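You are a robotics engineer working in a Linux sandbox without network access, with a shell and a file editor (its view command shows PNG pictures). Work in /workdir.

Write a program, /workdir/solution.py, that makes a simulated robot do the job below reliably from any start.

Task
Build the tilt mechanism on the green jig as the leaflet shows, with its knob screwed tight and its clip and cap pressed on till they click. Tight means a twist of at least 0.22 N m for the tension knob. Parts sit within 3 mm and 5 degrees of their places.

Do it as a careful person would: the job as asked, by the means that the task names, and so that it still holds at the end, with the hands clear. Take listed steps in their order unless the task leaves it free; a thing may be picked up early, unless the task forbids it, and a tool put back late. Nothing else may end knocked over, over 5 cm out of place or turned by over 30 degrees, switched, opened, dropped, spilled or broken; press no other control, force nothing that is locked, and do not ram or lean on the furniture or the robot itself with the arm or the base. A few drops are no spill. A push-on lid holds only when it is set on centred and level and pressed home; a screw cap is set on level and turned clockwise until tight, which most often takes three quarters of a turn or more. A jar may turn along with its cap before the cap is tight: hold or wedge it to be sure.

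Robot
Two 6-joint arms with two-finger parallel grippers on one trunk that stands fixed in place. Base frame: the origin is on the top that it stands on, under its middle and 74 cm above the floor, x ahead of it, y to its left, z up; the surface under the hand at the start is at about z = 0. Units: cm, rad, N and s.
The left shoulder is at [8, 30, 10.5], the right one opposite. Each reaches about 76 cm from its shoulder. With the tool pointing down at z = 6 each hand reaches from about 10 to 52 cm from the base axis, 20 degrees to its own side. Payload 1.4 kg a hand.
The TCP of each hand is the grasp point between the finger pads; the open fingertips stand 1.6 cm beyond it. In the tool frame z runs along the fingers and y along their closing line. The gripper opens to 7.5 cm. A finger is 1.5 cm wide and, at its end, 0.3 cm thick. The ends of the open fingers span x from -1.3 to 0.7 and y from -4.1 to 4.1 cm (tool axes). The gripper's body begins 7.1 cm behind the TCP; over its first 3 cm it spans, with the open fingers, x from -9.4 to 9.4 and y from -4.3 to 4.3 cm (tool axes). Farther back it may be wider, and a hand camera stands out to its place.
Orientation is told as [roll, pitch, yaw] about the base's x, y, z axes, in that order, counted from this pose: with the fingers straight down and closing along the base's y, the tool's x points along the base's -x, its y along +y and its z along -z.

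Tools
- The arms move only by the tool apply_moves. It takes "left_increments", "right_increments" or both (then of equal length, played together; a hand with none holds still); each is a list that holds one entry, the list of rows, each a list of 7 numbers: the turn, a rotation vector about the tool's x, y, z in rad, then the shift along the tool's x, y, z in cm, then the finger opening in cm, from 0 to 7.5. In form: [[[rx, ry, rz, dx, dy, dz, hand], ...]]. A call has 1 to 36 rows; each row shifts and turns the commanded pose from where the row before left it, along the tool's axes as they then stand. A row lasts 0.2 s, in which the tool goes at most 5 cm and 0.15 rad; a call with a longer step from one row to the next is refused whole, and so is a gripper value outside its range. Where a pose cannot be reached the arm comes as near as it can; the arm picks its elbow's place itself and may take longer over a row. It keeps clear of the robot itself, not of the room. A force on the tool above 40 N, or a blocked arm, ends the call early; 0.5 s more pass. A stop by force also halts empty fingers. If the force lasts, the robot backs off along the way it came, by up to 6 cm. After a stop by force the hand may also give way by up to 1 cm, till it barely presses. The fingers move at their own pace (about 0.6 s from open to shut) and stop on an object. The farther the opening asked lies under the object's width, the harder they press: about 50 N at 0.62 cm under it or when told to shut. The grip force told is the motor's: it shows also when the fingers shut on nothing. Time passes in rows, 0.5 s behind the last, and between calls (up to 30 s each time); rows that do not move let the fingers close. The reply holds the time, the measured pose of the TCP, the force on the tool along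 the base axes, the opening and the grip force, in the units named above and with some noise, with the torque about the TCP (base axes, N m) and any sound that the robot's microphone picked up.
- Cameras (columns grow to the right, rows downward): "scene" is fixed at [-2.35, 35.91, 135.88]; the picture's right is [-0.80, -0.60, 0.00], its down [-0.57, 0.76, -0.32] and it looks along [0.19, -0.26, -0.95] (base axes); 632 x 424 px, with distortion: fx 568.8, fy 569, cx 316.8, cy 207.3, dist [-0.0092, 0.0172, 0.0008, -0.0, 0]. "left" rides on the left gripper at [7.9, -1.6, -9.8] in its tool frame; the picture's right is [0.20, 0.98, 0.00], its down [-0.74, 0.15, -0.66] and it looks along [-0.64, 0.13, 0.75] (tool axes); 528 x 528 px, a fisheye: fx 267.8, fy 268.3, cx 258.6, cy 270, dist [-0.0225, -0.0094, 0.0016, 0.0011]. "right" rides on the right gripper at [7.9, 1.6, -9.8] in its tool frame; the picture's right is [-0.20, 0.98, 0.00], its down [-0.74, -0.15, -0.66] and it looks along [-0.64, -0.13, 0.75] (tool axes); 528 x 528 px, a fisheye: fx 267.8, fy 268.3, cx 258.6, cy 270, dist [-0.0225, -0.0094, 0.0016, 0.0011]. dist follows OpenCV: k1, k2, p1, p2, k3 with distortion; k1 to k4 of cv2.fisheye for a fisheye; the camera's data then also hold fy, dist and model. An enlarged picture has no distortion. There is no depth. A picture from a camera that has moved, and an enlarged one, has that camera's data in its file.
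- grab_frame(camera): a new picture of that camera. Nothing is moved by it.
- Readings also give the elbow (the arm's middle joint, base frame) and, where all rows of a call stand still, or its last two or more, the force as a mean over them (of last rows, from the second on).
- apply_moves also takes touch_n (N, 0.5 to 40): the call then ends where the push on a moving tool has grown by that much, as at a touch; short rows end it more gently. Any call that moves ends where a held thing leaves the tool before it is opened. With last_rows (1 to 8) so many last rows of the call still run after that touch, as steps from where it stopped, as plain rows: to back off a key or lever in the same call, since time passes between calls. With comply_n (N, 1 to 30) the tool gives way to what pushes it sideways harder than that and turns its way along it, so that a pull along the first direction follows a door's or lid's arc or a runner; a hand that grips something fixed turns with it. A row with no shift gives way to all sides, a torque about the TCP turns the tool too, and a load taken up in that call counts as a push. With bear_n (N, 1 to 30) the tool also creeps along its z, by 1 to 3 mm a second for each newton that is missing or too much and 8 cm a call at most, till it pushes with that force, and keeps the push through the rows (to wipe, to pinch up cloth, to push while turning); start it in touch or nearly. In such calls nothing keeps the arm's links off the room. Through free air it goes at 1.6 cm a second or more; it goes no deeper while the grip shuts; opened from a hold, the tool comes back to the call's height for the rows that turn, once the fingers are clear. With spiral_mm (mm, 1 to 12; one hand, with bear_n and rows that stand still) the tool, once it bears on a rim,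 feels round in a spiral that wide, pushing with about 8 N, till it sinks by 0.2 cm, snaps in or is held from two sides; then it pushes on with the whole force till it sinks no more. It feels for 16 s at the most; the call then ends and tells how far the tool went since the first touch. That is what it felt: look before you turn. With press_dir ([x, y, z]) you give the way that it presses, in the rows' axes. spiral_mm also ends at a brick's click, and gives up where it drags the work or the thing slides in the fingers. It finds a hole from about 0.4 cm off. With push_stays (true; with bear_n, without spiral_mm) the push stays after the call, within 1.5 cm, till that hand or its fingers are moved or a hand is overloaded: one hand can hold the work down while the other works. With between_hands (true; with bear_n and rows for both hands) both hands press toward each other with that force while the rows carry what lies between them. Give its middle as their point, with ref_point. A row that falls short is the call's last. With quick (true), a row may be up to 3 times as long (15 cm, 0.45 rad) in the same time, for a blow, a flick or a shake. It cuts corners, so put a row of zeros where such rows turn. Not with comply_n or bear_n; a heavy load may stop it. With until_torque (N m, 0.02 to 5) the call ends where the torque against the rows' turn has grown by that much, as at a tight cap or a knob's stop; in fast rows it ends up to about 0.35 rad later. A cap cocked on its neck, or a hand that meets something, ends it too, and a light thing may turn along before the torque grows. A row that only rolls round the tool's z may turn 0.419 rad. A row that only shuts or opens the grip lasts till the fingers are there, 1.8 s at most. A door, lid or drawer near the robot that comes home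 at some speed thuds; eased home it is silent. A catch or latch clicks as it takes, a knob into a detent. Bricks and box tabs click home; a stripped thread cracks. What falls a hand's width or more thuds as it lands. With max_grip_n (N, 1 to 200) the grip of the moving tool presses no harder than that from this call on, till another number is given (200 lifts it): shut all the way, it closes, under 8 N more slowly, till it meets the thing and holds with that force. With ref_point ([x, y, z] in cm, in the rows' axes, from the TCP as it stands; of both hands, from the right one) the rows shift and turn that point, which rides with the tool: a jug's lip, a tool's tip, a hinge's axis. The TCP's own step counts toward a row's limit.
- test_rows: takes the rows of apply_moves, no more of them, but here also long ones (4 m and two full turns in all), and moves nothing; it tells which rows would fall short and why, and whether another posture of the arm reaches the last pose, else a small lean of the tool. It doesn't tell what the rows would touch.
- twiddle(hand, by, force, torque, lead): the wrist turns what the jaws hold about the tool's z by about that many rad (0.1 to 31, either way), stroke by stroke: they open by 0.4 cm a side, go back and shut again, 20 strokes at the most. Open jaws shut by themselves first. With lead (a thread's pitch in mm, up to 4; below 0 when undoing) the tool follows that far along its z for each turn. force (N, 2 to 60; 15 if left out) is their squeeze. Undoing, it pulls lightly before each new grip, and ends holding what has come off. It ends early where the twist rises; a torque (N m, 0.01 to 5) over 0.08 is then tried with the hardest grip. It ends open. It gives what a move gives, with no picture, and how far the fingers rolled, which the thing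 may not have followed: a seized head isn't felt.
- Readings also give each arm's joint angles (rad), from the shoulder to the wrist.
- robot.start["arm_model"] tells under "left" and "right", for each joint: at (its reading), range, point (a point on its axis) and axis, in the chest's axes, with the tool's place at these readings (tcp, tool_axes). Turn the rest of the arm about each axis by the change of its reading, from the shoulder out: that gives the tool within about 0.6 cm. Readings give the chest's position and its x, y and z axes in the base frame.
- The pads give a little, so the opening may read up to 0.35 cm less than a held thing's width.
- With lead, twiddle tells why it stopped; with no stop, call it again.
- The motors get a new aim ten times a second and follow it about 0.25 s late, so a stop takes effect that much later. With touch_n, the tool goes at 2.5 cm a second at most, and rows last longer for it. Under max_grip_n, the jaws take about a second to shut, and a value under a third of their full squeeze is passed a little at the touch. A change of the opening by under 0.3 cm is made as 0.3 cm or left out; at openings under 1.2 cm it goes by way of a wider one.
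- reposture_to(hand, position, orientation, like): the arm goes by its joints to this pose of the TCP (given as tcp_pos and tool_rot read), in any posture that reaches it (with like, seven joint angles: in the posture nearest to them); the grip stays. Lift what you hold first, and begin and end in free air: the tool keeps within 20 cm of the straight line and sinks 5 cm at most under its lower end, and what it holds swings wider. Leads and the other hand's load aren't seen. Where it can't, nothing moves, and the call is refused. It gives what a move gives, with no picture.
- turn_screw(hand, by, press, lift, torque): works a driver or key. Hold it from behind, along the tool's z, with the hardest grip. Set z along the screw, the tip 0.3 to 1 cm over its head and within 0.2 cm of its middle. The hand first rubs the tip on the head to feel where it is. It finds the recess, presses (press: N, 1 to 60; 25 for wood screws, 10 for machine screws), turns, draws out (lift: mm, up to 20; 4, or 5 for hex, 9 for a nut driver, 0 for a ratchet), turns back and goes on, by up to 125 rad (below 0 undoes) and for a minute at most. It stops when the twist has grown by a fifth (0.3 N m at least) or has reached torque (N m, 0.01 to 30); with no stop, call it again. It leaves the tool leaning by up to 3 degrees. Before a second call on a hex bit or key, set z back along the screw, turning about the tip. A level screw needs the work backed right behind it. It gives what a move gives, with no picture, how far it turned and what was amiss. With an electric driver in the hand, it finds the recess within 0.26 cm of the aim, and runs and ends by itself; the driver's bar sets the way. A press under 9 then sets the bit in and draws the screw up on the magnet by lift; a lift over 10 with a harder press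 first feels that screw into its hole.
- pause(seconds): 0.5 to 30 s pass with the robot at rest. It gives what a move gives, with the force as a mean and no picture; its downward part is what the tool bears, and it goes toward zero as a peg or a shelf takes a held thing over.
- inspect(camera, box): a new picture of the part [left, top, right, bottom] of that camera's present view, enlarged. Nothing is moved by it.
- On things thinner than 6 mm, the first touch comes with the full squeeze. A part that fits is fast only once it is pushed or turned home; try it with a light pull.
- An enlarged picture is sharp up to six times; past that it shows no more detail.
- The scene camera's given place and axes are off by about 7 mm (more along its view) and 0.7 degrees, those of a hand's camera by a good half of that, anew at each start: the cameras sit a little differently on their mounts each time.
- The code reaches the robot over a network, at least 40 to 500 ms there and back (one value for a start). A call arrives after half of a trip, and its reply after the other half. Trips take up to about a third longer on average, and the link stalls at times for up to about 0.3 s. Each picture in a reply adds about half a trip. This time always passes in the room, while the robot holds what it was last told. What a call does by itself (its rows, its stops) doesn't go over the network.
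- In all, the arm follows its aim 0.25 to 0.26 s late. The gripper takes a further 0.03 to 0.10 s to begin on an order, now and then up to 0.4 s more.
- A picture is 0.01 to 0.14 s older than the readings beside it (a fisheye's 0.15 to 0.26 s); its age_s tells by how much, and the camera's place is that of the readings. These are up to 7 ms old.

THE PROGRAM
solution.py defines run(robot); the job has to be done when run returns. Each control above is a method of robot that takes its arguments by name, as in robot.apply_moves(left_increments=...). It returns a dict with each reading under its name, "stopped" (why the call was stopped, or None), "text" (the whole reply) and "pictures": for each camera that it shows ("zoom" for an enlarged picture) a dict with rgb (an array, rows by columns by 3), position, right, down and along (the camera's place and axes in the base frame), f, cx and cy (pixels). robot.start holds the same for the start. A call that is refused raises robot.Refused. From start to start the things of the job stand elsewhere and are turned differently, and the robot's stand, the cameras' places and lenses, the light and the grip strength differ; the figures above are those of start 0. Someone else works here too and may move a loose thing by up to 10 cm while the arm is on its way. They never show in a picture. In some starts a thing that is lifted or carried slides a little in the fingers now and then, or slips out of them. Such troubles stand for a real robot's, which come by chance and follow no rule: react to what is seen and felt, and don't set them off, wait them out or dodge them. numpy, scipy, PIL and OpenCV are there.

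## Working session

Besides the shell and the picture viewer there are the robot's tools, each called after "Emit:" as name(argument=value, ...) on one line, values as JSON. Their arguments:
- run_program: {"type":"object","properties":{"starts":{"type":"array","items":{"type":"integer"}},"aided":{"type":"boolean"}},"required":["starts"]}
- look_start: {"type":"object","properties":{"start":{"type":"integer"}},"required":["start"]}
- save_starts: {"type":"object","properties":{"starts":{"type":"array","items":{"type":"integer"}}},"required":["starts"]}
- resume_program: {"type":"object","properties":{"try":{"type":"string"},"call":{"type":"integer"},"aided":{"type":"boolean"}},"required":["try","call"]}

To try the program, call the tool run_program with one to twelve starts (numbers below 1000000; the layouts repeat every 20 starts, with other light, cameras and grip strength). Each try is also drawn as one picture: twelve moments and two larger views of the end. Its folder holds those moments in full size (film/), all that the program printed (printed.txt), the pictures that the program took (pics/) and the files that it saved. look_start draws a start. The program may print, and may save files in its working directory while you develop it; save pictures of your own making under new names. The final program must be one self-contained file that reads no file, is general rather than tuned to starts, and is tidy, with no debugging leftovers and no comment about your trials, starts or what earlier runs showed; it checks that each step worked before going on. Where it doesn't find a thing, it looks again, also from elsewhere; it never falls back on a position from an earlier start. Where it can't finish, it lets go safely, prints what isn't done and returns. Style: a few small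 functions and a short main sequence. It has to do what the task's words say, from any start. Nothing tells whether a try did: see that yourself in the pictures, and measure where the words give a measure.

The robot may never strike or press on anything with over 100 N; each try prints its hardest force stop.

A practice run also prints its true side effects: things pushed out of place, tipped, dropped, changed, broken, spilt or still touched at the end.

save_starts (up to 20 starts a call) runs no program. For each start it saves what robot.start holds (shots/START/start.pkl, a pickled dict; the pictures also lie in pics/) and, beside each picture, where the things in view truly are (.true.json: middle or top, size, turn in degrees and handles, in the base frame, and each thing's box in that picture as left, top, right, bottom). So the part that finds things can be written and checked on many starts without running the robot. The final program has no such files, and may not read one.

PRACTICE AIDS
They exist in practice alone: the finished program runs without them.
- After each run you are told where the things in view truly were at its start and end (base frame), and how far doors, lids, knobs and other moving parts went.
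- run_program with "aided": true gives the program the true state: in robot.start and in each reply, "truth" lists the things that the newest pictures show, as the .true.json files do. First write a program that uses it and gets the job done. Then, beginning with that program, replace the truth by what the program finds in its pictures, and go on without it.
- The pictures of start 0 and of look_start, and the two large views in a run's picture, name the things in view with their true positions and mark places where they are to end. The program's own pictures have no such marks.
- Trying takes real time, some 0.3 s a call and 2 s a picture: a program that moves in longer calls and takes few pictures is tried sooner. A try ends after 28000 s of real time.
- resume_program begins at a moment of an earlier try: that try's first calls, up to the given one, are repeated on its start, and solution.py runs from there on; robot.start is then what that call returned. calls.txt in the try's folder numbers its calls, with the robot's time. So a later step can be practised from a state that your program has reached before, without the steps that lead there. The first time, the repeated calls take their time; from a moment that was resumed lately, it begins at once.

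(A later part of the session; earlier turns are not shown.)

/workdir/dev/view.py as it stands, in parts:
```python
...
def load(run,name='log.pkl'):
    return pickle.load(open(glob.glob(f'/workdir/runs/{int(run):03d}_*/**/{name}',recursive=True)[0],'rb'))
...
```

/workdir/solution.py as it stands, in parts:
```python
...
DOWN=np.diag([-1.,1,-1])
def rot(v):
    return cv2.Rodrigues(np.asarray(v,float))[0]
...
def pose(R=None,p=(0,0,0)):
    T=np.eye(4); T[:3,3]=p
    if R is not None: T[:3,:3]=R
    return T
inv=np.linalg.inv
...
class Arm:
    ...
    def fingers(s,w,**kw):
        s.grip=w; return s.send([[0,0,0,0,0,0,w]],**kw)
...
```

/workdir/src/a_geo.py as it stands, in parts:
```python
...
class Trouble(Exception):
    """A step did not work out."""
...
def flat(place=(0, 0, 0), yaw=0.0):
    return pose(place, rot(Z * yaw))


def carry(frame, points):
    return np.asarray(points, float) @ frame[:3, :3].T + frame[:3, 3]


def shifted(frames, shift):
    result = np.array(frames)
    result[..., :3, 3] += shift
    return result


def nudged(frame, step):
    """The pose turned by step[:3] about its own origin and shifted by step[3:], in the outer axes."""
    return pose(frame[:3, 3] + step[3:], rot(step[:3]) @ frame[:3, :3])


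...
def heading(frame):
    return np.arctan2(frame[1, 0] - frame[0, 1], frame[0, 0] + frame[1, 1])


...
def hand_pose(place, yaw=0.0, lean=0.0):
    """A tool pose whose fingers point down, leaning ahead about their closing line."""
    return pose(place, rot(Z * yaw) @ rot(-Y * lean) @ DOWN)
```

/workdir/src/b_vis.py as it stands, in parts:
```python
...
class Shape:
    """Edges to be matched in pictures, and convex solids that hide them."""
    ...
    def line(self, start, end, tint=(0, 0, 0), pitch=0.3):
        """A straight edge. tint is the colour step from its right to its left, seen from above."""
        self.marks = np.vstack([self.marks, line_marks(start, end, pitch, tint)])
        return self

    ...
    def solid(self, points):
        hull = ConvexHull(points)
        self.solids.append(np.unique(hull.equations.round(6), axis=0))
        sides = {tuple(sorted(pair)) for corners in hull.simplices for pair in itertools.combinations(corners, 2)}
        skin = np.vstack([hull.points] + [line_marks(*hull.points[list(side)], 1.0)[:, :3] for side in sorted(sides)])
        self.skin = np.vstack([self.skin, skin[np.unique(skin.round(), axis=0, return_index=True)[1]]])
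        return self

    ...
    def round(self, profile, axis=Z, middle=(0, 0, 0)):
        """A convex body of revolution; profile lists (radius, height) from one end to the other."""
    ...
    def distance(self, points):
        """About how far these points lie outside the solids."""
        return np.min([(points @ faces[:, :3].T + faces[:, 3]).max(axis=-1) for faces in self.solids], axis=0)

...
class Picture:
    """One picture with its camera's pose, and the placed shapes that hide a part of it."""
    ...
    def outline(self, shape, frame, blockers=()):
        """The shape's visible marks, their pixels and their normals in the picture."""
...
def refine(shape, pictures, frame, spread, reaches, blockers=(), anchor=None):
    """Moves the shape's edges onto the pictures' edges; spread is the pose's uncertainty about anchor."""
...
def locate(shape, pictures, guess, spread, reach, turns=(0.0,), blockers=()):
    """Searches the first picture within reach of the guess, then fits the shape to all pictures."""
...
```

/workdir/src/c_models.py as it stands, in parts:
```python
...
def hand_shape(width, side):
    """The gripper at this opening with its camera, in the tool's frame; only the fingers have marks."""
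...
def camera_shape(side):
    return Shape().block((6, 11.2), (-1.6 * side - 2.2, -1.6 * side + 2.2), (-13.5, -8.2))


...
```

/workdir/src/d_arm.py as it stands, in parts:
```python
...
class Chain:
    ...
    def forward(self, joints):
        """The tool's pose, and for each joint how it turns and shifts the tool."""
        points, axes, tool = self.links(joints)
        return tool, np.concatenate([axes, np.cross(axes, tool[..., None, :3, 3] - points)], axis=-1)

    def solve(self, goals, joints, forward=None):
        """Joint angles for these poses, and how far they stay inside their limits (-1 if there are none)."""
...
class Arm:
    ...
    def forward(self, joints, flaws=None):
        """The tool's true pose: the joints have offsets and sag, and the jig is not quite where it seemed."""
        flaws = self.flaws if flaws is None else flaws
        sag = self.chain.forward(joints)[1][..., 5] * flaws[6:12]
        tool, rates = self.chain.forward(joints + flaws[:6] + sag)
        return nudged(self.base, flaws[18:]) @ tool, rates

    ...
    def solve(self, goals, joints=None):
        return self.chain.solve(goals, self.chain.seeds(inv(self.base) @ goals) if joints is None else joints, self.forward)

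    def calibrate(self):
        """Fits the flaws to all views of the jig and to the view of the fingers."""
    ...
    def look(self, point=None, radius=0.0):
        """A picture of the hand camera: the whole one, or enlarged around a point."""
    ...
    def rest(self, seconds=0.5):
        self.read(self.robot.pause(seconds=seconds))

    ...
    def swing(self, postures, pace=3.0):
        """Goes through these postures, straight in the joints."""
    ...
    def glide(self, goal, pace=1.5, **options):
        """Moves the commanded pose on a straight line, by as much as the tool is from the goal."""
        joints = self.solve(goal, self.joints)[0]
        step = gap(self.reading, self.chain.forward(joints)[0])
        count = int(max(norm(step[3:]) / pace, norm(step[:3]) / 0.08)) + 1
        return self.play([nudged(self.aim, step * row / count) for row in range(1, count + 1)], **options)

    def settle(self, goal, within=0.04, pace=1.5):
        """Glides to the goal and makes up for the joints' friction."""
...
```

```bash
cd /workdir; python3 -c "
import json,glob
for s in range(20):
    t=json.load(open(glob.glob(f'shots/{s}/pics/*scene*.true.json')[0]))['things']
    j=[x for x in t if x['name']=='mounting plate'][0]['centre']
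    print(s,[(x['name'][-4:],round(x['centre'][0]-j[0],1),round(x['centre'][1]-j[1],1),x['size'][0],x['size'][1],x['yaw']) for x in t if x['name'][-3:] in('box','let')])
"
cd src; cat > f_plan.py <<'EOF'
# ---------------------------------------------------------------- planning

TIPS = np.array([0.2, 0.0, 1.6])
HOVER = 6.5
CAMERAS = {side: camera_shape(side) for side in (1, -1)}


def robot_shape():
    """The mast and the arms' feet, in the base frame."""
    body = Shape().round([(6.5, 0), (6.5, 3)]).round([(3.5, 3), (3.5, 40)])
    for y in (-30, 30):
        body.round([(6.0, 0), (6.0, 15)], middle=np.array([6, y, 0]))
    return body


def leaflet_shape():
    return Shape().solid(np.array([(x, y, z) for y in (-22, 22) for x, z in ((13, 0), (21, 26.5), (32, 0))]))


def clearance(tools, movers, obstacles):
    """For each tool pose, the least distance of the shapes that ride with the tool from the obstacle points."""
    result = np.empty(len(tools))
    for index, tool in enumerate(tools):
        near = carry(inv(tool), obstacles[norm(obstacles - tool[:3, 3], axis=1) < 22])
        result[index] = min(shape.distance(carry(inv(place), near)).min(initial=9.0) for shape, place in movers)
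    return result


def strain(arm, tools, raised, width, obstacles):
    """How awkward these tool poses are, each with its raised twin; infinite where the arm can't take them."""
    joints, slack = arm.solve(tools)
    slack = np.minimum(slack, arm.solve(raised, joints)[1])
    cost = np.full(len(tools), np.inf)
    good = slack > 0.05
    hand = [(hand_shape(round(width, 1), arm.side), np.eye(4)), (CAMERAS[arm.side], np.eye(4))]
    room = np.minimum(*(clearance(poses[good], hand, obstacles) for poses in (tools, raised)))
    cost[good] = (10 * np.maximum(0, 0.2 - slack[good]) + 0.15 * np.abs(joints[good, 5]) ** 2
                  + 1.5 * np.maximum(0, 1.0 - room) + 40 * np.maximum(0, 0.1 - room))
    return cost


def grasps_of(hold):
    """The tool's poses in the part's frame, by yaw in steps of 15 degrees and by lean."""
    return np.array([[hand_pose(hold.tips, step * np.pi / 12, lean) @ pose(-TIPS) for lean in hold.leans]
                     for step in range(ROUND)])


def hold_costs(arm, part, hold, place, lift, play, obstacles):
    """The strain of each grasp of this hold on the part at this place, at its best among the part's symmetries."""
    grasps = grasps_of(hold)
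    steps = np.round(np.multiply(hold.yaws, 12 / np.pi)).astype(int) % ROUND
    tools = (place @ grasps[steps]).reshape(-1, 4, 4)
    costs = np.full(grasps.shape[:2], np.inf)
    costs[steps] = strain(arm, tools, shifted(tools, lift), min(7.5, hold.width + play), obstacles).reshape(len(steps), -1)
    return costs


def among_symmetries(part, costs):
    return np.min([np.roll(costs, turn * ROUND // part.symmetry, axis=0) for turn in range(part.symmetry)], axis=0)


class Plan:
    """Which arm takes a part, and how."""

    def __init__(self, cost=np.inf, arm=None, hold=None, grasp=None):
        self.cost, self.arm, self.hold, self.grasp = cost, arm, hold, grasp


def plan_carry(arms, part, start, goal, lift, obstacles):
    """The easiest way to take the part at start and bring it to goal, coming from goal + lift."""
    best = Plan()
    for arm, hold in itertools.product(arms, part.holds):
        costs = hold_costs(arm, part, hold, start, HOVER * Z, 2.0, obstacles)
        if np.isfinite(costs).any():
            costs += among_symmetries(part, hold_costs(arm, part, hold, goal, lift, 0.6, obstacles))
            costs += hold.cost + np.array(hold.leans)
            index = np.unravel_index(np.argmin(costs), costs.shape)
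            if costs[index] < best.cost:
                best = Plan(costs[index], arm, hold, grasps_of(hold)[index])
    return best


def route(arm, goal, load, obstacles):
    """Postures that lead to the goal over all obstacles, rising no more than that takes."""
    end, slack = arm.solve(goal)
    if slack < 0:
        raise Trouble(f"the {arm.name} arm can't reach its goal")
    movers = [(hand_shape(round(arm.width, 1), arm.side), np.eye(4)), (CAMERAS[arm.side], np.eye(4))] + load
    best = (-np.inf, [end])
    for first, second in sorted(itertools.product(np.arange(5) * 0.11, repeat=2), key=sum):
        postures = [np.maximum(joints - rise * np.eye(6)[1], arm.chain.limits[:, 0] + 0.05)
                    for joints, rise in ((arm.joints, first), (end, second))] + [end]
        tools = arm.forward(np.vstack([np.linspace(a, b, 2 + int(np.abs(b - a).max() / 0.06))
                                       for a, b in zip([arm.joints] + postures, postures)]))[0]
        height = np.min([(tools @ place @ np.c_[shape.skin, np.ones(len(shape.skin))].T)[:, 2].min(axis=1)
                         for shape, place in movers], axis=0)
        room = np.minimum(clearance(tools, movers, obstacles), height - 2.0)
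        away = [norm(gap(ending, tools) * [8, 8, 8, 1, 1, 1], axis=1) for ending in tools[[0, -1]]]
        needed = np.minimum(2.0, np.minimum(room[0] + 0.25 * away[0], room[-1] + 0.25 * away[1]) - 0.3)
        best = max(best, ((room - needed).min(), postures), key=lambda option: option[0])
        if best[0] > 0:
            break
    return best[1]


EOF
cat > g_cell.py <<'EOF'
# ---------------------------------------------------------------- the work cell

LOOSE = np.r_[[0.015] * 2, 0.3, [3.0] * 2, 0.3]
FIXED = np.r_[[0.02] * 3, [0.5] * 3]
IN_HAND = np.array([0.01, 0.03, 0.02, 0.15, 0.03, 0.1])


class Cell:
    """The two arms, and where each part is believed to be."""

    def __init__(self, robot):
        self.robot = robot
        self.arms = [Arm(robot, "left"), Arm(robot, "right")]
        self.places, self.fitted = {}, []
        self.fixtures = []

    def shapes(self, but=None):
        return [(JIG, np.eye(4))] + [(part.shape, place) for part, place in self.places.items() if part is not but]

    def obstacles(self, but=None):
        return np.vstack([carry(place, shape.skin) for shape, place in self.shapes(but) + self.fixtures])

    def travel(self, arm, goal, part=None, held=None):
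        for other in self.arms:
            if other is not arm:
                self.park(other)
        arm.swing(route(arm, goal, [(part.shape, held)] if part else [], self.obstacles(part)))

    def park(self, arm):
        goal = arm.base @ hand_pose((8, 52 * arm.side, 17), 1.45 * arm.side, 0.2)
        if norm(gap(arm.tool, goal)[3:]) > 6:
            arm.swing(route(arm, goal, [], self.obstacles()))


def study_fingers(arm):
    """Finds how the hand camera sits, from pictures of the fingers."""
    for opening in (2.0, 4.0, 6.0):
        arm.fingers(opening)
        arm.rest()
        pictures = [Picture(picture.data, arm.given_mount) for picture in (arm.look(), arm.look(arm.tool[:3, 3], 4.5))]
        fit = locate(hand_shape(round(arm.width, 2), arm.side), pictures[::-1], np.eye(4), [0.007] * 3 + [0.8] * 3, 1.6)
        note("fingers", arm.name, fit.share, gap(np.eye(4), fit.pose), arm.width)
        arm.finger_fit = max(fit, arm.finger_fit or fit, key=lambda one: one.share)
    arm.calibrate()


def viewpoints(cell, arm, count):
    """Tool poses from which the jig is seen, as unlike each other as the arm allows."""
    bearing = np.arctan2(*-carry(arm.base, arm.chain.points[0])[1::-1])
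    tools = []
    for yaw, lean, roll, height in itertools.product((0, -0.5, 0.5, -1.0, 1.0), (0.35, 0.1, 0.55), (0, -0.3, 0.3), (24, 28)):
        axes = hand_pose(Z, bearing + yaw, lean)[:3, :3] @ rot(X * roll)
        ray = axes @ (-0.36, 0, 0.93)
        tools.append(pose(ray * height / ray[2] - axes @ arm.given_mount[:3, 3], axes))
    tools = np.array(tools)
    joints, slack = arm.solve(tools)
    hand = [(hand_shape(7.5, arm.side), np.eye(4)), (CAMERAS[arm.side], np.eye(4))]
    good = (slack > 0.08) & (tools[:, 2, 3] > 13) & (clearance(tools, hand, cell.obstacles()) > 4.5)
    tools, joints, chosen = tools[good], joints[good], [0]
    while len(chosen) < count:
        chosen.append(np.argmax(norm(joints[:, None] - joints[chosen], axis=2).min(axis=1)))
    return tools[chosen]


def study_jig(cell, arm):
    """Calibrates the arm on several views of the jig."""
    arm.fingers(7.5)
    for tool in viewpoints(cell, arm, 7):
        cell.travel(arm, tool)
        arm.rest()
        picture = arm.look()
        fit = locate(JIG, [picture], np.eye(4), [0.1] * 3 + [3.0] * 3, 5.0 if len(arm.views) < 3 else 3.0, (0, -0.07, 0.07))
        note("view", arm.name, fit.share, gap(np.eye(4), fit.pose))
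        if fit.share > 0.6:
            arm.views.append((arm.joints, inv(fit.pose) @ picture.pose))
            arm.calibrate()
    if len(arm.views) < 4:
        raise Trouble(f"the {arm.name} camera doesn't see the jig")


def sight(cell, arm, part, guess, reach, spread):
    """Fits a part near its guessed pose in new pictures of the hand camera."""
    arm.rest()
    middle = part.shape.skin.mean(axis=0)
    size = norm(part.shape.skin - middle, axis=1).max()
    pictures = [arm.look(carry(guess, middle), size + reach + 0.5)]
    if size > 5:
        pictures.insert(0, arm.look())
    turns = (0,) if part.symmetry == ROUND or reach < 0.8 else (0, -0.1, 0.1) if part.symmetry < 8 else (0, -0.26, 0.26)
    fit = locate(part.shape, pictures, guess, spread, reach, turns, cell.shapes(part))
    note("sight", part.name, fit.share, gap(guess, fit.pose), fit.pose[2, 3])
    show(pictures[-1], (part.shape, fit.pose))
    return fit


def pick(cell, part, goal, lift):
    """Takes the part up in such a way that it can be brought to goal; gives the arm and the part's pose in the hand."""
    plan = plan_carry(cell.arms, part, cell.places[part], goal, lift, cell.obstacles(part))
    note("plan", part.name, plan.cost, plan.arm.name, plan.hold.width, heading(cell.places[part] @ plan.grasp @ pose(axes=DOWN)), np.arccos(-plan.grasp[2, 2]))
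    arm = plan.arm
    arm.fingers(plan.hold.width + 2.0)
    cell.travel(arm, shifted(cell.places[part] @ plan.grasp, HOVER * Z))
    for height, reach in ((1.8, 2.0), (0.0, 0.5)):
        fit = sight(cell, arm, part, cell.places[part], reach, LOOSE)
        place = fit.pose
        if part.symmetry == ROUND:
            place = place @ flat(yaw=heading(cell.places[part]) - heading(place))
        cell.places[part] = place
        arm.settle(shifted(place @ plan.grasp, height * Z), 0.06)
    held = inv(arm.tool) @ cell.places[part]
    arm.fingers(0)
    arm.rest()
    note("grip", arm.width, arm.reply[arm.name + "_gripper_force"], arm.force, held[:3, 3])
    held = shifted(held, -Y * carry(held, plan.hold.tips)[1])
    arm.glide(shifted(arm.tool, HOVER * Z))
    fit = sight(cell, arm, part, arm.tool @ held, 0.5, turned_spread(arm.tool, IN_HAND))
    note("in hand", gap(held, inv(arm.tool) @ fit.pose), arm.width, arm.force)
    return arm, inv(arm.tool) @ fit.pose


def turned_spread(frame, spread):
    """The covariance, in the outer axes, of a spread that is told in the frame's axes."""
    turn = np.kron(np.eye(2), frame[:3, :3])
    return turn @ np.diag(spread ** 2) @ turn.T


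def align(cell, arm, part, held, target, focus):
    """Brings the held part to its target by sight; gives its pose in the hand and the jig's pose as the arm sees it."""
    jig = np.eye(4)
    for _ in range(5):
        arm.settle(jig @ target @ inv(held), pace=0.7)
        arm.rest()
        pictures = [arm.look(), arm.look(carry(jig @ target, focus), 4.0)]
        others = [(shape, jig @ place) for shape, place in cell.shapes(part)]
        seen = refine(JIG, pictures, jig, FIXED, (0.4, 0.25, 0.15, 0.1, 0.06, 0.05), others[1:] + [(part.shape, arm.tool @ held)])
        fit = refine(part.shape, pictures, arm.tool @ held, turned_spread(arm.tool, IN_HAND), (0.15, 0.1, 0.06, 0.05), others)
        change = gap(held, inv(arm.tool) @ fit.pose)
        jig, held = seen.pose, inv(arm.tool) @ fit.pose
        miss = carry(fit.pose, focus) - carry(jig @ target, focus)
        note("align", seen.share, fit.share, "jig", gap(np.eye(4), jig), "held", change, "miss", miss)
        if norm(miss) < 0.06:
            break
    show(pictures[0], (JIG, jig), (part.shape, fit.pose))
    show(pictures[1], (JIG, jig), (part.shape, fit.pose))
    return held, jig


def best_seat(cell, arm, part, held, lift):
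    seats = np.array([part.seat @ flat(yaw=2 * np.pi * turn / part.symmetry) for turn in range(part.symmetry)])
    tools = seats @ inv(held)
    return seats[np.argmin(strain(arm, tools, shifted(tools, lift), arm.width + 0.6, cell.obstacles(part)))]


EOF
cat > y_dev.py <<'EOF'
import pickle as _pk, time as _tm, os as _os
np.set_printoptions(precision=2, suppress=True, linewidth=220)
_T0 = _tm.time(); _LOG = []; _N = [0]
def _fmt(a):
    if isinstance(a, np.ndarray):
        if a.shape == (6,): a = np.r_[np.degrees(a[:3]), a[3:]]
        return '[' + ' '.join(f'{v:.2f}' for v in a.ravel()) + ']'
    return f'{a:.2f}' if isinstance(a, float) else str(a)
def note(*args):
    with open('notes.txt', 'a') as f: f.write(f'{len(_LOG):4d} ' + ' '.join(_fmt(a) for a in args) + '\n')
def overlay(pic, *items):
    im = (255 * (pic.data['rgb'] / 255.) ** .7).astype(np.uint8)
    for j, (shape, T) in enumerate(items):
        m, uv, n = pic.outline(shape, T)
        for p, q in zip(uv, n):
            t = np.array([-q[1], q[0]]) * 1.0
            cv2.line(im, tuple(((p - t) * 16).astype(int)), tuple(((p + t) * 16).astype(int)), [(255, 0, 255), (0, 255, 255), (255, 255, 0)][j % 3], 1, cv2.LINE_AA, 4)
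    return im
def show(pic, *items):
    _os.makedirs('ov', exist_ok=True); _N[0] += 1
    cv2.imwrite(f'ov/{len(_LOG):04d}_{_N[0]:03d}.jpg', overlay(pic, *items)[:, :, ::-1], [1, 92])
class Spy:
    """Logs every call; can first replay the log of an earlier try."""
    def __init__(s, robot, replay=None, upto=0):
        s.robot, s.start, s.old = robot, robot.start, []
        if replay:
            s.start, old = _pk.load(open(replay, 'rb')); s.old = old[:upto]
        s.Refused = getattr(robot, 'Refused', Exception)
    def __getattr__(s, name):
        def call(**kw):
            if len(_LOG) < len(s.old):
                n, k, r = s.old[len(_LOG)]
                assert n == name, (len(_LOG), n, name)
                r = dict(r)
                if r.get('pictures'): r['pictures'] = {c: dict(p, rgb=cv2.imdecode(p['rgb'], 1)) for c, p in r['pictures'].items()}
            else:
                r = getattr(s.robot, name)(**kw)
            keep = dict(r)
            if r.get('pictures'): keep['pictures'] = {c: dict(p, rgb=cv2.imencode('.png', p['rgb'])[1]) for c, p in r['pictures'].items()}
            _LOG.append((name, kw, keep))
            extra = [l for l in r['text'].split('\n') if not l.startswith(('time', 'left_', 'right_', 'chest', 'left joints allow', 'right joints allow')) and l.strip()]
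            if name not in ('grab_frame', 'inspect') and extra: note('   >>', name, ' | '.join(extra)[:260])
            return r
        return call
    def save(s):
        _pk.dump((s.start, _LOG), open('calls.pkl', 'wb'))
        note('real time', _tm.time() - _T0, 'cpu', _tm.process_time())
def true_places(start):
    t = {x['name']: x for x in start['truth']}
    jig = pose([*t['mounting plate']['centre'][:2], 0]); out = {}
    for part in PARTS:
        x = t.get(part.name)
        if x is None: continue
        turn, off = {'height lever': (90, 5.4), 'rocker housing': (0, 6.3), 'pivot pin': (90, -3.35), 'pin clip': (90, 0)}.get(part.name, (0, 0))
        out[part] = inv(jig) @ flat([*x['centre'][:2], part.lying], np.radians(x['yaw'] + turn)) @ pose([off, 0, 0])
    return jig, out

EOF
cat > z1.py <<'EOF'
def setup(robot):
    cell = Cell(robot)
    jig, cell.places = true_places(robot.start)
    for arm in cell.arms: arm.base = inv(jig)
    cell.fixtures = [(robot_shape(), inv(jig)), (leaflet_shape(), np.eye(4))]
    for arm in cell.arms:
        cell.park(arm)
        study_fingers(arm)
    for arm in cell.arms:
        study_jig(cell, arm)
        note('flaws', arm.flaws / FLAW_SPREAD)
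    return cell

def lower(arm, goal, step, **kw):
    start = arm.tool; n = int(norm(goal[:3,3]-start[:3,3]) / step) + 1
    for k in range(1, n + 1):
        ok = arm.glide(nudged(start, gap(start, goal) * k / n), 0.3, **kw)
        note('lower', ok, gap(goal, arm.tool), arm.force)
        if not ok: break

def job(robot):
    cell = setup(robot)
    for part in (STOP, LEVER, HOUSING):
        lift = part.entry * (1 + 0.5 / norm(part.entry))
        arm, held = pick(cell, part, part.seat, lift)
        seat = best_seat(cell, arm, part, held, lift)
        cell.travel(arm, shifted(seat, lift + (1.0 if part is HOUSING else 4.0) * Z) @ inv(held), part, held)
        held, jig = align(cell, arm, part, held, shifted(seat, lift), np.zeros(3))
        lower(arm, jig @ shifted(seat, -0.2 * Z) @ inv(held), 1.0, touch_n=10)
        arm.rest(); show(arm.look(), (JIG, jig), (part.shape, jig @ seat))
        arm.fingers(arm.width + 0.8)
        arm.glide(shifted(arm.tool, 5 * Z))
        cell.places[part] = seat
        sight(cell, arm, part, jig @ seat, 0.5, LOOSE)

def run(robot):
    spy = Spy(robot)
    try: job(spy)
    finally: spy.save()
EOF
cat > mk.sh <<'EOF'
#!/bin/bash
cd /workdir/src; cat [a-x]_*.py y_dev.py "$@" > /workdir/solution.py; python3 -m pyflakes /workdir/solution.py 2>/dev/null; python3 -c "import sys; sys.path.insert(0,'/workdir'); import solution"
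EOF
chmod +x mk.sh; time ./mk.sh z1.py
cat > /workdir/dev/t2.py <<'EOF'
import sys,json,glob,pickle,time; sys.path.insert(0,'/workdir')
from solution import *
class Rb: pass
def fake(s):
    rb=Rb(); rb.start=pickle.load(open(f'/workdir/shots/{s}/start.pkl','rb')); rb.start['truth']=json.load(open(glob.glob(f'/workdir/shots/{s}/pics/*scene*.true.json')[0]))['things']
    cell=Cell(rb); jig,cell.places=true_places(rb.start)
    for arm in cell.arms: arm.base=inv(jig)
    cell.fixtures=[(robot_shape(),inv(jig)),(leaflet_shape(),np.eye(4))]
    return cell
if __name__=='__main__':
  for s in range(20):
    cell=fake(s); out=[]; t=time.time()
    nv=[len(set(map(bytes,viewpoints(cell,a,7)))) for a in cell.arms]
    for part in PARTS:
        lift=part.entry*(1+.5/norm(part.entry))
        if part in cell.places:
            p=plan_carry(cell.arms,part,cell.places[part],part.seat,lift,cell.obstacles(part))
            out.append(f'{part.name.split()[1][:4]} {p.cost:4.1f}'+(f'{p.arm.name[0]}{np.arccos(-p.grasp[2,2]):.2f}'+('*' if p.hold.cost else ' ') if p.arm else '      '))
        cell.places[part]=part.seat
    print(f'{s:2d}',nv,'|'.join(out),round(time.time()-t))
EOF
cd /workdir/dev; python3 t2.py
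```

```text
0 [(' box', 28.5, 47.0, 17.0, 13.0, -87.0), (' box', 27.5, -46.0, 22.0, 15.0, -92.0), ('flet', 23.6, -0.6, 42.0, 19.3, -92.0)]
1 [(' box', 27.5, -46.0, 22.0, 15.0, -92.0), ('flet', 25.3, 2.1, 42.0, 19.3, -91.0), (' box', 28.5, 47.0, 17.0, 13.0, -87.0)]
2 [(' box', 27.5, -46.0, 22.0, 15.0, -92.0), ('flet', 22.2, -2.0, 42.0, 19.3, -87.0), (' box', 28.5, 47.0, 17.0, 13.0, -87.0)]
3 [(' box', 27.5, -46.0, 22.0, 15.0, -92.0), ('flet', 25.4, 0.0, 42.0, 19.3, -90.0), (' box', 28.5, 47.0, 17.0, 13.0, -87.0)]
4 [(' box', 28.5, 47.0, 17.0, 13.0, -87.0), (' box', 27.5, -46.0, 22.0, 15.0, -92.0), ('flet', 25.4, 0.0, 42.0, 19.3, -90.0)]
5 [('flet', 22.2, 13.1, 42.0, 19.3, -86.0), (' box', 27.5, -46.0, 22.0, 15.0, -92.0), (' box', 28.5, 47.0, 17.0, 13.0, -87.0)]
6 [(' box', 27.5, -46.0, 22.0, 15.0, -92.0), ('flet', 24.8, -2.2, 42.0, 19.3, -91.0), (' box', 28.5, 47.0, 17.0, 13.0, -87.0)]
7 [(' box', 28.5, 47.0, 17.0, 13.0, -87.0), (' box', 27.5, -46.0, 22.0, 15.0, -92.0), ('flet', 25.4, 0.0, 42.0, 19.3, -90.0)]
8 [(' box', 27.5, -46.0, 22.0, 15.0, -92.0), ('flet', 25.4, 0.0, 42.0, 19.3, -90.0), (' box', 28.5, 47.0, 17.0, 13.0, -87.0)]
9 [('flet', 23.6, 5.3, 42.0, 19.3, -92.0), (' box', 27.5, -46.0, 22.0, 15.0, -92.0), (' box', 28.5, 47.0, 17.0, 13.0, -87.0)]
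10 [(' box', 27.5, -46.0, 22.0, 15.0, -92.0), ('flet', 24.3, 3.1, 42.0, 19.3, -91.0), (' box', 28.5, 47.0, 17.0, 13.0, -87.0)]
11 [(' box', 27.5, -46.0, 22.0, 15.0, -92.0), ('flet', 25.4, 0.0, 42.0, 19.3, -90.0), (' box', 28.5, 47.0, 17.0, 13.0, -87.0)]
12 [(' box', 27.5, -46.0, 22.0, 15.0, -92.0), ('flet', 25.4, 1.4, 42.0, 19.3, -91.0), (' box', 28.5, 47.0, 17.0, 13.0, -87.0)]
13 [('flet', 24.0, 3.9, 42.0, 19.3, -92.0), (' box', 27.5, -46.0, 22.0, 15.0, -92.0), (' box', 28.5, 47.0, 17.0, 13.0, -87.0)]
14 [('flet', 25.0, 5.7, 42.0, 19.3, -89.0), (' box', 27.5, -46.0, 22.0, 15.0, -92.0), (' box', 28.5, 47.0, 17.0, 13.0, -87.0)]
15 [(' box', 28.5, 47.0, 17.0, 13.0, -87.0), (' box', 27.5, -46.0, 22.0, 15.0, -92.0), ('flet', 23.7, 3.1, 42.0, 19.3, -90.0)]
16 [('flet', 22.7, 7.6, 42.0, 19.3, -85.0), (' box', 27.5, -46.0, 22.0, 15.0, -92.0), (' box', 28.5, 47.0, 17.0, 13.0, -87.0)]
17 [(' box', 27.5, -46.0, 22.0, 15.0, -92.0), ('flet', 23.3, -0.3, 42.0, 19.3, -89.0), (' box', 28.5, 47.0, 17.0, 13.0, -87.0)]
18 [(' box', 28.5, 47.0, 17.0, 13.0, -87.0), (' box', 27.5, -46.0, 22.0, 15.0, -92.0), ('flet', 22.8, 4.0, 42.0, 19.3, -95.0)]
19 [('flet', 23.4, 11.2, 42.0, 19.3, -92.0), (' box', 27.5, -46.0, 22.0, 15.0, -92.0), (' box', 28.5, 47.0, 17.0, 13.0, -87.0)]
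 0 [7, 7] stop  0.1l0.05 |leve  1.1l0.15 |hous  0.9l0.45 |pin  1.4r0.55 |clip  1.0r0.35 |cup  1.1l0.45 |spri  1.2r0.35 |disc  0.9r0.25 |knob  0.4r0.25 |cap  1.2r0.35  3
 1 [7, 7] stop  0.1l0.05 |leve  1.1l0.25 |hous  0.7l0.45 |pin  1.4l0.55 |clip  inf      |cup  1.0l0.35 |spri  1.2r0.45 |disc  1.1r0.35 |knob  1.9r0.55 |cap  1.4l0.45  2
 2 [7, 7] stop  0.1l0.05 |leve  inf      |hous  0.7l0.45 |pin  1.9r0.45 |clip  1.1l0.35 |cup  1.2r0.35 |spri  1.2r0.45 |disc  1.3r0.55 |knob  0.5r0.35 |cap  1.4l0.45  2
 3 [7, 7] stop  0.1l0.05 |leve  1.4l0.15 |hous  0.9l0.45 |pin  1.4l0.55 |clip  1.2l0.55 |cup  1.0l0.35 |spri  1.2r0.45 |disc  1.0r0.35 |knob  0.5l0.35 |cap  1.4l0.45  2
 4 [7, 7] stop  0.4l0.35 |leve  0.9l0.15 |hous  0.8l0.45 |pin  1.4r0.55 |clip  1.0r0.35 |cup  1.1r0.25 |spri  1.0r0.35 |disc  1.2r0.55 |knob  0.4r0.25 |cap  1.7l0.55  2
 5 [7, 7] stop  0.1l0.05 |leve  0.9l0.15 |hous  2.2l0.15 |pin  1.4l0.55 |clip  1.2l0.55 |cup  1.2l0.55 |spri  1.0l0.35 |disc  1.2r0.45 |knob  0.4l0.25 |cap  1.2l0.35  2
 6 [7, 7] stop  0.1l0.05 |leve  inf      |hous  2.3l0.55*|pin  1.4r0.55 |clip  inf      |cup  1.0l0.35 |spri  1.2r0.45 |disc  1.1r0.35 |knob  0.5r0.35 |cap  1.4l0.45  2
 7 [7, 7] stop  0.1l0.05 |leve  1.2l0.15 |hous  1.5l0.45*|pin  1.3r0.55 |clip  1.0r0.35 |cup  1.2r0.25 |spri  1.0r0.35 |disc  0.9r0.25 |knob  0.4r0.25 |cap 45.7l0.55  2
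 8 [7, 7] stop  0.1l0.05 |leve  inf      |hous  1.7l0.35*|pin  1.5r0.55 |clip  1.3l0.55 |cup  0.9l0.25 |spri  1.2r0.45 |disc  1.0l0.35 |knob  0.5r0.45 |cap  1.6l0.45  2
 9 [7, 7] stop  0.2l0.15 |leve  inf      |hous  0.9l0.45 |pin  1.3l0.55 |clip  0.9l0.25 |cup  1.0l0.25 |spri  1.2r0.45 |disc  1.1r0.45 |knob  0.6r0.45 |cap  1.3l0.35  2
10 [7, 7] stop  0.1l0.05 |leve  inf      |hous  0.6l0.45 |pin  1.3l0.55 |clip  inf      |cup  1.2r0.35 |spri  1.0l0.35 |disc  1.0l0.35 |knob 21.0r0.55 |cap  1.4l0.45  2
11 [7, 7] stop  0.1l0.05 |leve  0.9l0.15 |hous  0.6l0.45 |pin  1.4r0.55 |clip  inf      |cup  1.1l0.45 |spri  1.7r0.55 |disc  1.0r0.35 |knob  0.5l0.35 |cap  1.6l0.35  2
12 [7, 7] stop  0.1l0.05 |leve  1.2l0.15 |hous  1.7l0.35*|pin  1.5r0.55 |clip  inf      |cup  1.0l0.35 |spri  1.2r0.45 |disc  1.1l0.45 |knob  0.6r0.45 |cap  1.3l0.35  2
13 [7, 7] stop  0.1l0.05 |leve  1.2l0.15 |hous  1.8l0.25*|pin  1.4r0.55 |clip  inf      |cup  1.0l0.35 |spri  1.2r0.45 |disc  1.1r0.35 |knob  0.5r0.35 |cap  1.4l0.45  2
14 [7, 7] stop  0.1l0.05 |leve  1.7l0.15 |hous  1.5l0.35*|pin  1.4r0.55 |clip  inf      |cup  1.2r0.35 |spri  1.0l0.35 |disc  1.0r0.35 |knob  0.4r0.35 |cap  1.4l0.45  2
15 [7, 7] stop  0.1l0.05 |leve  0.9l0.15 |hous  0.6l0.45 |pin  1.3r0.55 |clip  1.0r0.35 |cup  1.1r0.25 |spri  1.1r0.35 |disc  0.9r0.25 |knob  0.4r0.25 |cap  1.2r0.35  2
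16 [7, 7] stop  0.3l0.25 |leve  inf      |hous  2.0l0.45*|pin  1.3l0.55 |clip  1.2l0.55 |cup  1.2r0.45 |spri  1.0l0.35 |disc  0.9l0.25 |knob  0.5r0.45 |cap  1.3l0.35  2
17 [7, 7] stop  0.1l0.05 |leve  1.3l0.15 |hous  1.4l0.35*|pin  1.4l0.55 |clip  inf      |cup  1.2r0.35 |spri  1.0l0.35 |disc  1.1r0.35 |knob  0.5l0.35 |cap  1.4l0.45  2
18 [7, 7] stop  0.1l0.05 |leve  inf      |hous  inf      |pin  1.4r0.55 |clip  1.0r0.35 |cup  1.1l0.45 |spri  inf      |disc  0.9r0.25 |knob  0.4r0.25 |cap  1.7l0.55  2
19 [7, 7] stop  0.1l0.05 |leve  1.1l0.15 |hous  1.1l0.35 |pin  1.4r0.55 |clip  1.0r0.35 |cup  1.1r0.25 |spri  0.9r0.25 |disc  1.0r0.25 |knob  0.3r0.25 |cap  1.3r0.35  2
real	0m1.481s
user	0m0.875s
sys	0m0.199s
```

Emit:
run_program(starts=[0], aided=true)

```text
start 0: the program ran to its end; ended at 302 s after 270 calls; force stops 0; side effects: none; picture: runs/009_start0/film.png
truly, at the start (base frame, cm): rubber stop middle [30.2, 16.3, 0.7], turned -146.0 degrees; height lever middle [27.5, 36.7, 0.7], turned -161.0 degrees; rocker housing middle [49.9, 32.4, 2.6], turned 78.0 degrees; pivot pin middle [34.2, -20.2, 2.6], turned -101.0 degrees; spring cup middle [21.8, -9.9, 0.6], turned -140.0 degrees; tension spring middle [9.6, -15.9, 2.0], turned -120.0 degrees; thrust disc middle [27.1, -36.6, 0.5], turned -142.0 degrees; pin clip middle [33.4, -24.9, 3.8], turned -101.0 degrees; tension knob middle [47.5, -23.8, 1.5], turned 35.0 degrees; knob cap middle [22.3, -1.3, 0.9], turned 166.0 degrees; pin rest middle [33.9, -22.6, 1.4], turned -101.0 degrees; mounting plate middle [41.4, -2.0, 6.6], turned -90.0 degrees; stock box middle [69.9, 45.0, 4.5], turned -87.0 degrees; stock box middle [68.9, -48.0, 5.0], turned -92.0 degrees; tilt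 mechanism leaflet middle [65.0, -2.6, 13.3], turned -92.0 degrees
truly, at the end (base frame, cm): rubber stop middle [34.2, 13.2, 0.7], turned -128.0 degrees; height lever middle [35.9, 2.0, 2.0], turned -90.0 degrees; rocker housing middle [41.3, -1.9, 5.3], turned -90.0 degrees; pivot pin middle [34.2, -20.2, 2.6], turned -101.0 degrees; spring cup middle [21.8, -9.9, 0.6], turned -140.0 degrees; tension spring middle [9.6, -15.9, 2.0], turned -120.0 degrees; thrust disc middle [27.1, -36.6, 0.5], turned -142.0 degrees; pin clip middle [33.4, -24.9, 3.8], turned -101.0 degrees; tension knob middle [47.5, -23.8, 1.5], turned 35.0 degrees; knob cap middle [22.3, -1.3, 0.9], turned 166.0 degrees; mounting plate middle [41.4, -2.0, 6.6], turned -90.0 degrees; tilt mechanism leaflet middle [65.0, -2.6, 13.3], turned -92.0 degrees; pin rest middle [33.9, -22.6, 1.4], turned -101.0 degrees
```

```bash
cd /workdir; cat runs/009*/notes.txt | cut -c1-260
```

```text
   5 fingers left 0.95 [-0.04 -0.26 -0.08 -0.23 0.05 -0.21] 2.02
   9 fingers left 0.86 [0.09 -0.27 -0.03 -0.24 0.05 -0.23] 4.02
  13 fingers left 0.89 [0.12 -0.21 0.01 -0.25 0.05 -0.21] 6.02
  18 fingers right 0.77 [0.21 -0.07 0.09 0.90 0.22 -0.78] 2.02
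  22 fingers right 0.92 [-0.04 -0.13 0.04 0.96 0.24 -0.93] 4.02
  26 fingers right 0.94 [-0.12 -0.12 0.08 0.95 0.24 -0.92] 6.02
  30 view left 0.78 [-0.04 0.14 0.75 0.44 0.03 -0.17]
  33 view left 0.69 [0.18 0.74 -0.24 -0.46 -0.64 -0.99]
  36 view left 0.69 [-0.03 -0.29 0.19 0.08 -0.44 0.81]
  39 view left 0.64 [-0.25 -0.14 -0.19 0.17 -0.28 0.29]
  42 view left 0.68 [0.04 -0.12 -0.28 0.01 0.05 0.35]
  45 view left 0.82 [0.28 0.51 -0.03 -0.33 0.21 -0.18]
  48 view left 0.73 [-0.13 -0.88 0.15 0.61 0.07 0.22]
  48 flaws [-0.03 0.46 -0.66 -0.34 -0.59 -0.21 0.00 -0.08 -0.73 -0.71 -0.15 0.14 -0.02 -0.92 -0.04 -0.41 0.08 -0.33 1.34 -1.64 0.17 -0.26 0.65 -0.23]
  53 view right 0.80 [-0.39 0.18 1.35 0.23 0.02 -0.19]
  56 view right 0.72 [-1.03 0.09 -0.07 -0.08 -0.04 -0.51]
  59 view right 0.76 [0.44 0.22 -0.05 -0.10 0.43 0.25]
  62 view right 0.64 [-0.25 -0.28 -0.08 0.21 -0.02 0.03]
  65 view right 0.71 [0.02 -0.43 -0.13 0.32 0.01 -0.08]
  68 view right 0.82 [-0.18 -0.45 0.17 -0.03 -0.06 0.05]
  71 view right 0.67 [0.29 -0.42 -0.01 0.21 0.07 -0.05]
  71 flaws [-0.08 0.44 -0.76 0.15 -0.23 0.49 0.00 -0.20 -0.44 -0.54 0.07 -0.33 -0.49 0.37 0.07 1.59 0.40 -1.53 -0.03 -1.27 -0.18 -0.28 -0.20 -0.55]
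  71 plan rubber stop 0.09 left 2.20 -0.45 0.05
  76 sight rubber stop 0.04 [0.01 -0.00 0.00 1.87 1.23 -0.01] -0.01
  80 sight rubber stop 0.07 [0.00 0.00 0.00 0.24 -0.50 -0.01] -0.02
  87 grip 0.00 38.80 [-3.30 0.80 0.00] [0.30 0.03 2.07]
  90 sight rubber stop 0.11 [0.10 0.18 -0.00 0.00 -0.01 0.00] 6.36
  90 in hand [-0.01 0.32 -0.00 0.01 0.00 -0.00] 0.00 [-0.20 -0.50 -1.50]
  99 align 0.76 0.25 jig [0.16 -0.48 0.20 -0.09 0.29 0.18] held [-0.02 0.03 0.00 -0.01 0.00 -0.00] miss [0.11 -0.21 -0.31]
 107 align 0.78 0.18 jig [-0.00 -0.62 0.32 -0.09 0.32 0.11] held [-0.02 0.06 0.01 -0.01 -0.00 0.01] miss [0.00 -0.03 0.11]
 114 align 0.76 0.24 jig [-0.03 -0.86 0.34 -0.01 0.38 0.18] held [0.01 -0.29 -0.00 0.00 -0.00 0.00] miss [-0.09 -0.06 -0.05]
 122 align 0.76 0.21 jig [-0.24 -0.64 0.22 -0.09 0.29 0.15] held [-0.01 -0.08 0.00 -0.05 -0.00 -0.00] miss [0.17 -0.06 0.20]
 130 align 0.79 0.25 jig [-0.01 -0.67 0.35 -0.09 0.36 0.10] held [-0.00 0.01 0.00 -0.03 0.00 -0.00] miss [0.01 -0.05 0.05]
 131    >> apply_moves stopped in row 4 (left hand): the force on the tool changed by as much as was asked; the commanded pose now lies on the row's line, as far along as the tool got
 131 lower False [0.06 0.20 -0.35 -0.09 -0.03 0.96] [5.90 -3.30 2.50]
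 137 sight rubber stop 0.25 [0.03 -0.02 0.12 -0.36 -0.10 -0.00] 1.39
 137 plan height lever 1.11 left 1.97 -1.24 0.15
 142 sight height lever 0.64 [-0.03 0.20 -0.42 0.12 0.72 0.16] 0.16
 150 sight height lever 0.59 [0.17 0.34 0.02 -0.00 -0.02 0.16] 0.32
 157 grip 2.12 50.30 [-0.60 -0.30 9.60] [0.18 0.07 2.00]
 161 sight height lever 0.76 [0.18 0.14 0.21 0.01 -0.02 0.10] 6.43
 161 in hand [0.17 0.50 -0.11 0.07 -0.00 -0.07] 2.12 [1.70 -1.20 -1.20]
 170 align 0.85 0.50 jig [-0.22 -0.63 0.32 -0.12 0.26 0.11] held [0.08 0.26 -0.14 0.02 0.01 -0.01] miss [0.22 -0.25 0.01]
 174 align 0.83 0.51 jig [-0.23 -0.68 0.41 -0.07 0.30 0.13] held [-0.00 0.15 -0.09 -0.00 0.00 -0.02] miss [-0.06 -0.04 -0.02]
 182 align 0.84 0.50 jig [-0.09 -0.67 0.37 -0.08 0.29 0.08] held [-0.04 -0.05 0.01 0.01 -0.00 -0.02] miss [0.01 0.08 0.19]
 188 align 0.82 0.50 jig [-0.26 -0.72 0.20 -0.13 0.22 0.08] held [-0.04 0.05 -0.01 0.00 -0.00 -0.00] miss [0.01 0.05 0.00]
 189 lower True [0.14 0.08 0.41 -0.00 0.01 1.43] [2.80 -1.30 1.50]
 190 lower True [0.04 -0.09 0.10 0.07 0.04 0.69] [0.00 -0.10 0.90]
 191 lower True [0.14 0.13 0.01 -0.10 0.07 0.07] [2.60 -1.80 4.40]
 198 sight height lever 0.76 [-0.19 0.26 -0.07 -0.13 0.04 0.20] 1.56
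 198 plan rocker housing 1.07 left 5.60 1.36 0.45
 203 sight rocker housing 0.73 [0.84 -0.92 0.13 0.22 0.61 0.61] 0.61
 211 sight rocker housing 0.80 [-0.25 -0.50 0.19 -0.10 0.12 0.01] 0.62
 216 grip 5.58 49.80 [5.20 -0.70 1.20] [-8.56 0.03 6.65]
 220 sight rocker housing 0.84 [-0.21 -0.20 0.22 -0.02 -0.01 -0.01] 6.37
 220 in hand [0.12 0.17 -0.31 0.03 0.01 0.01] 5.58 [0.20 -0.40 -4.40]
 230 align 0.86 0.63 jig [0.22 0.16 -0.10 -0.27 0.23 0.03] held [-0.06 -0.23 -0.03 -0.03 0.00 -0.05] miss [0.16 -0.13 0.01]
 238 align 0.87 0.64 jig [0.26 0.23 -0.06 -0.29 0.17 0.06] held [-0.02 -0.08 0.01 -0.01 0.00 -0.02] miss [0.08 0.08 0.09]
 246 align 0.86 0.66 jig [0.36 0.19 -0.01 -0.24 0.28 0.02] held [0.00 0.03 -0.05 0.00 0.00 0.01] miss [-0.10 -0.15 0.11]
 254 align 0.85 0.66 jig [0.29 0.16 0.04 -0.19 0.28 0.09] held [-0.06 -0.04 0.05 -0.01 0.01 -0.01] miss [-0.16 0.13 -0.34]
 262 align 0.86 0.71 jig [0.29 0.22 -0.03 -0.24 0.25 0.07] held [-0.15 0.02 0.02 -0.01 0.03 0.01] miss [0.03 -0.02 0.03]
 263    >> apply_moves stopped in row 3 (left hand): the force on the tool changed by as much as was asked; the commanded pose now lies on the row's line, as far along as the tool got
 263 lower False [0.81 -0.05 0.24 -0.10 0.09 9.74] [-4.20 2.20 -5.90]
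 267    >> apply_moves left hand out of reach, approached as far as the arm can: row 4 (row 4: joint 4 at its end (1 is at the shoulder); short by 1.4 cm and 0.0 rad)
 270 sight rocker housing 0.80 [-0.79 0.05 0.10 -0.18 0.18 0.11] 2.95
 270 real time 167.91 cpu 18.64
```

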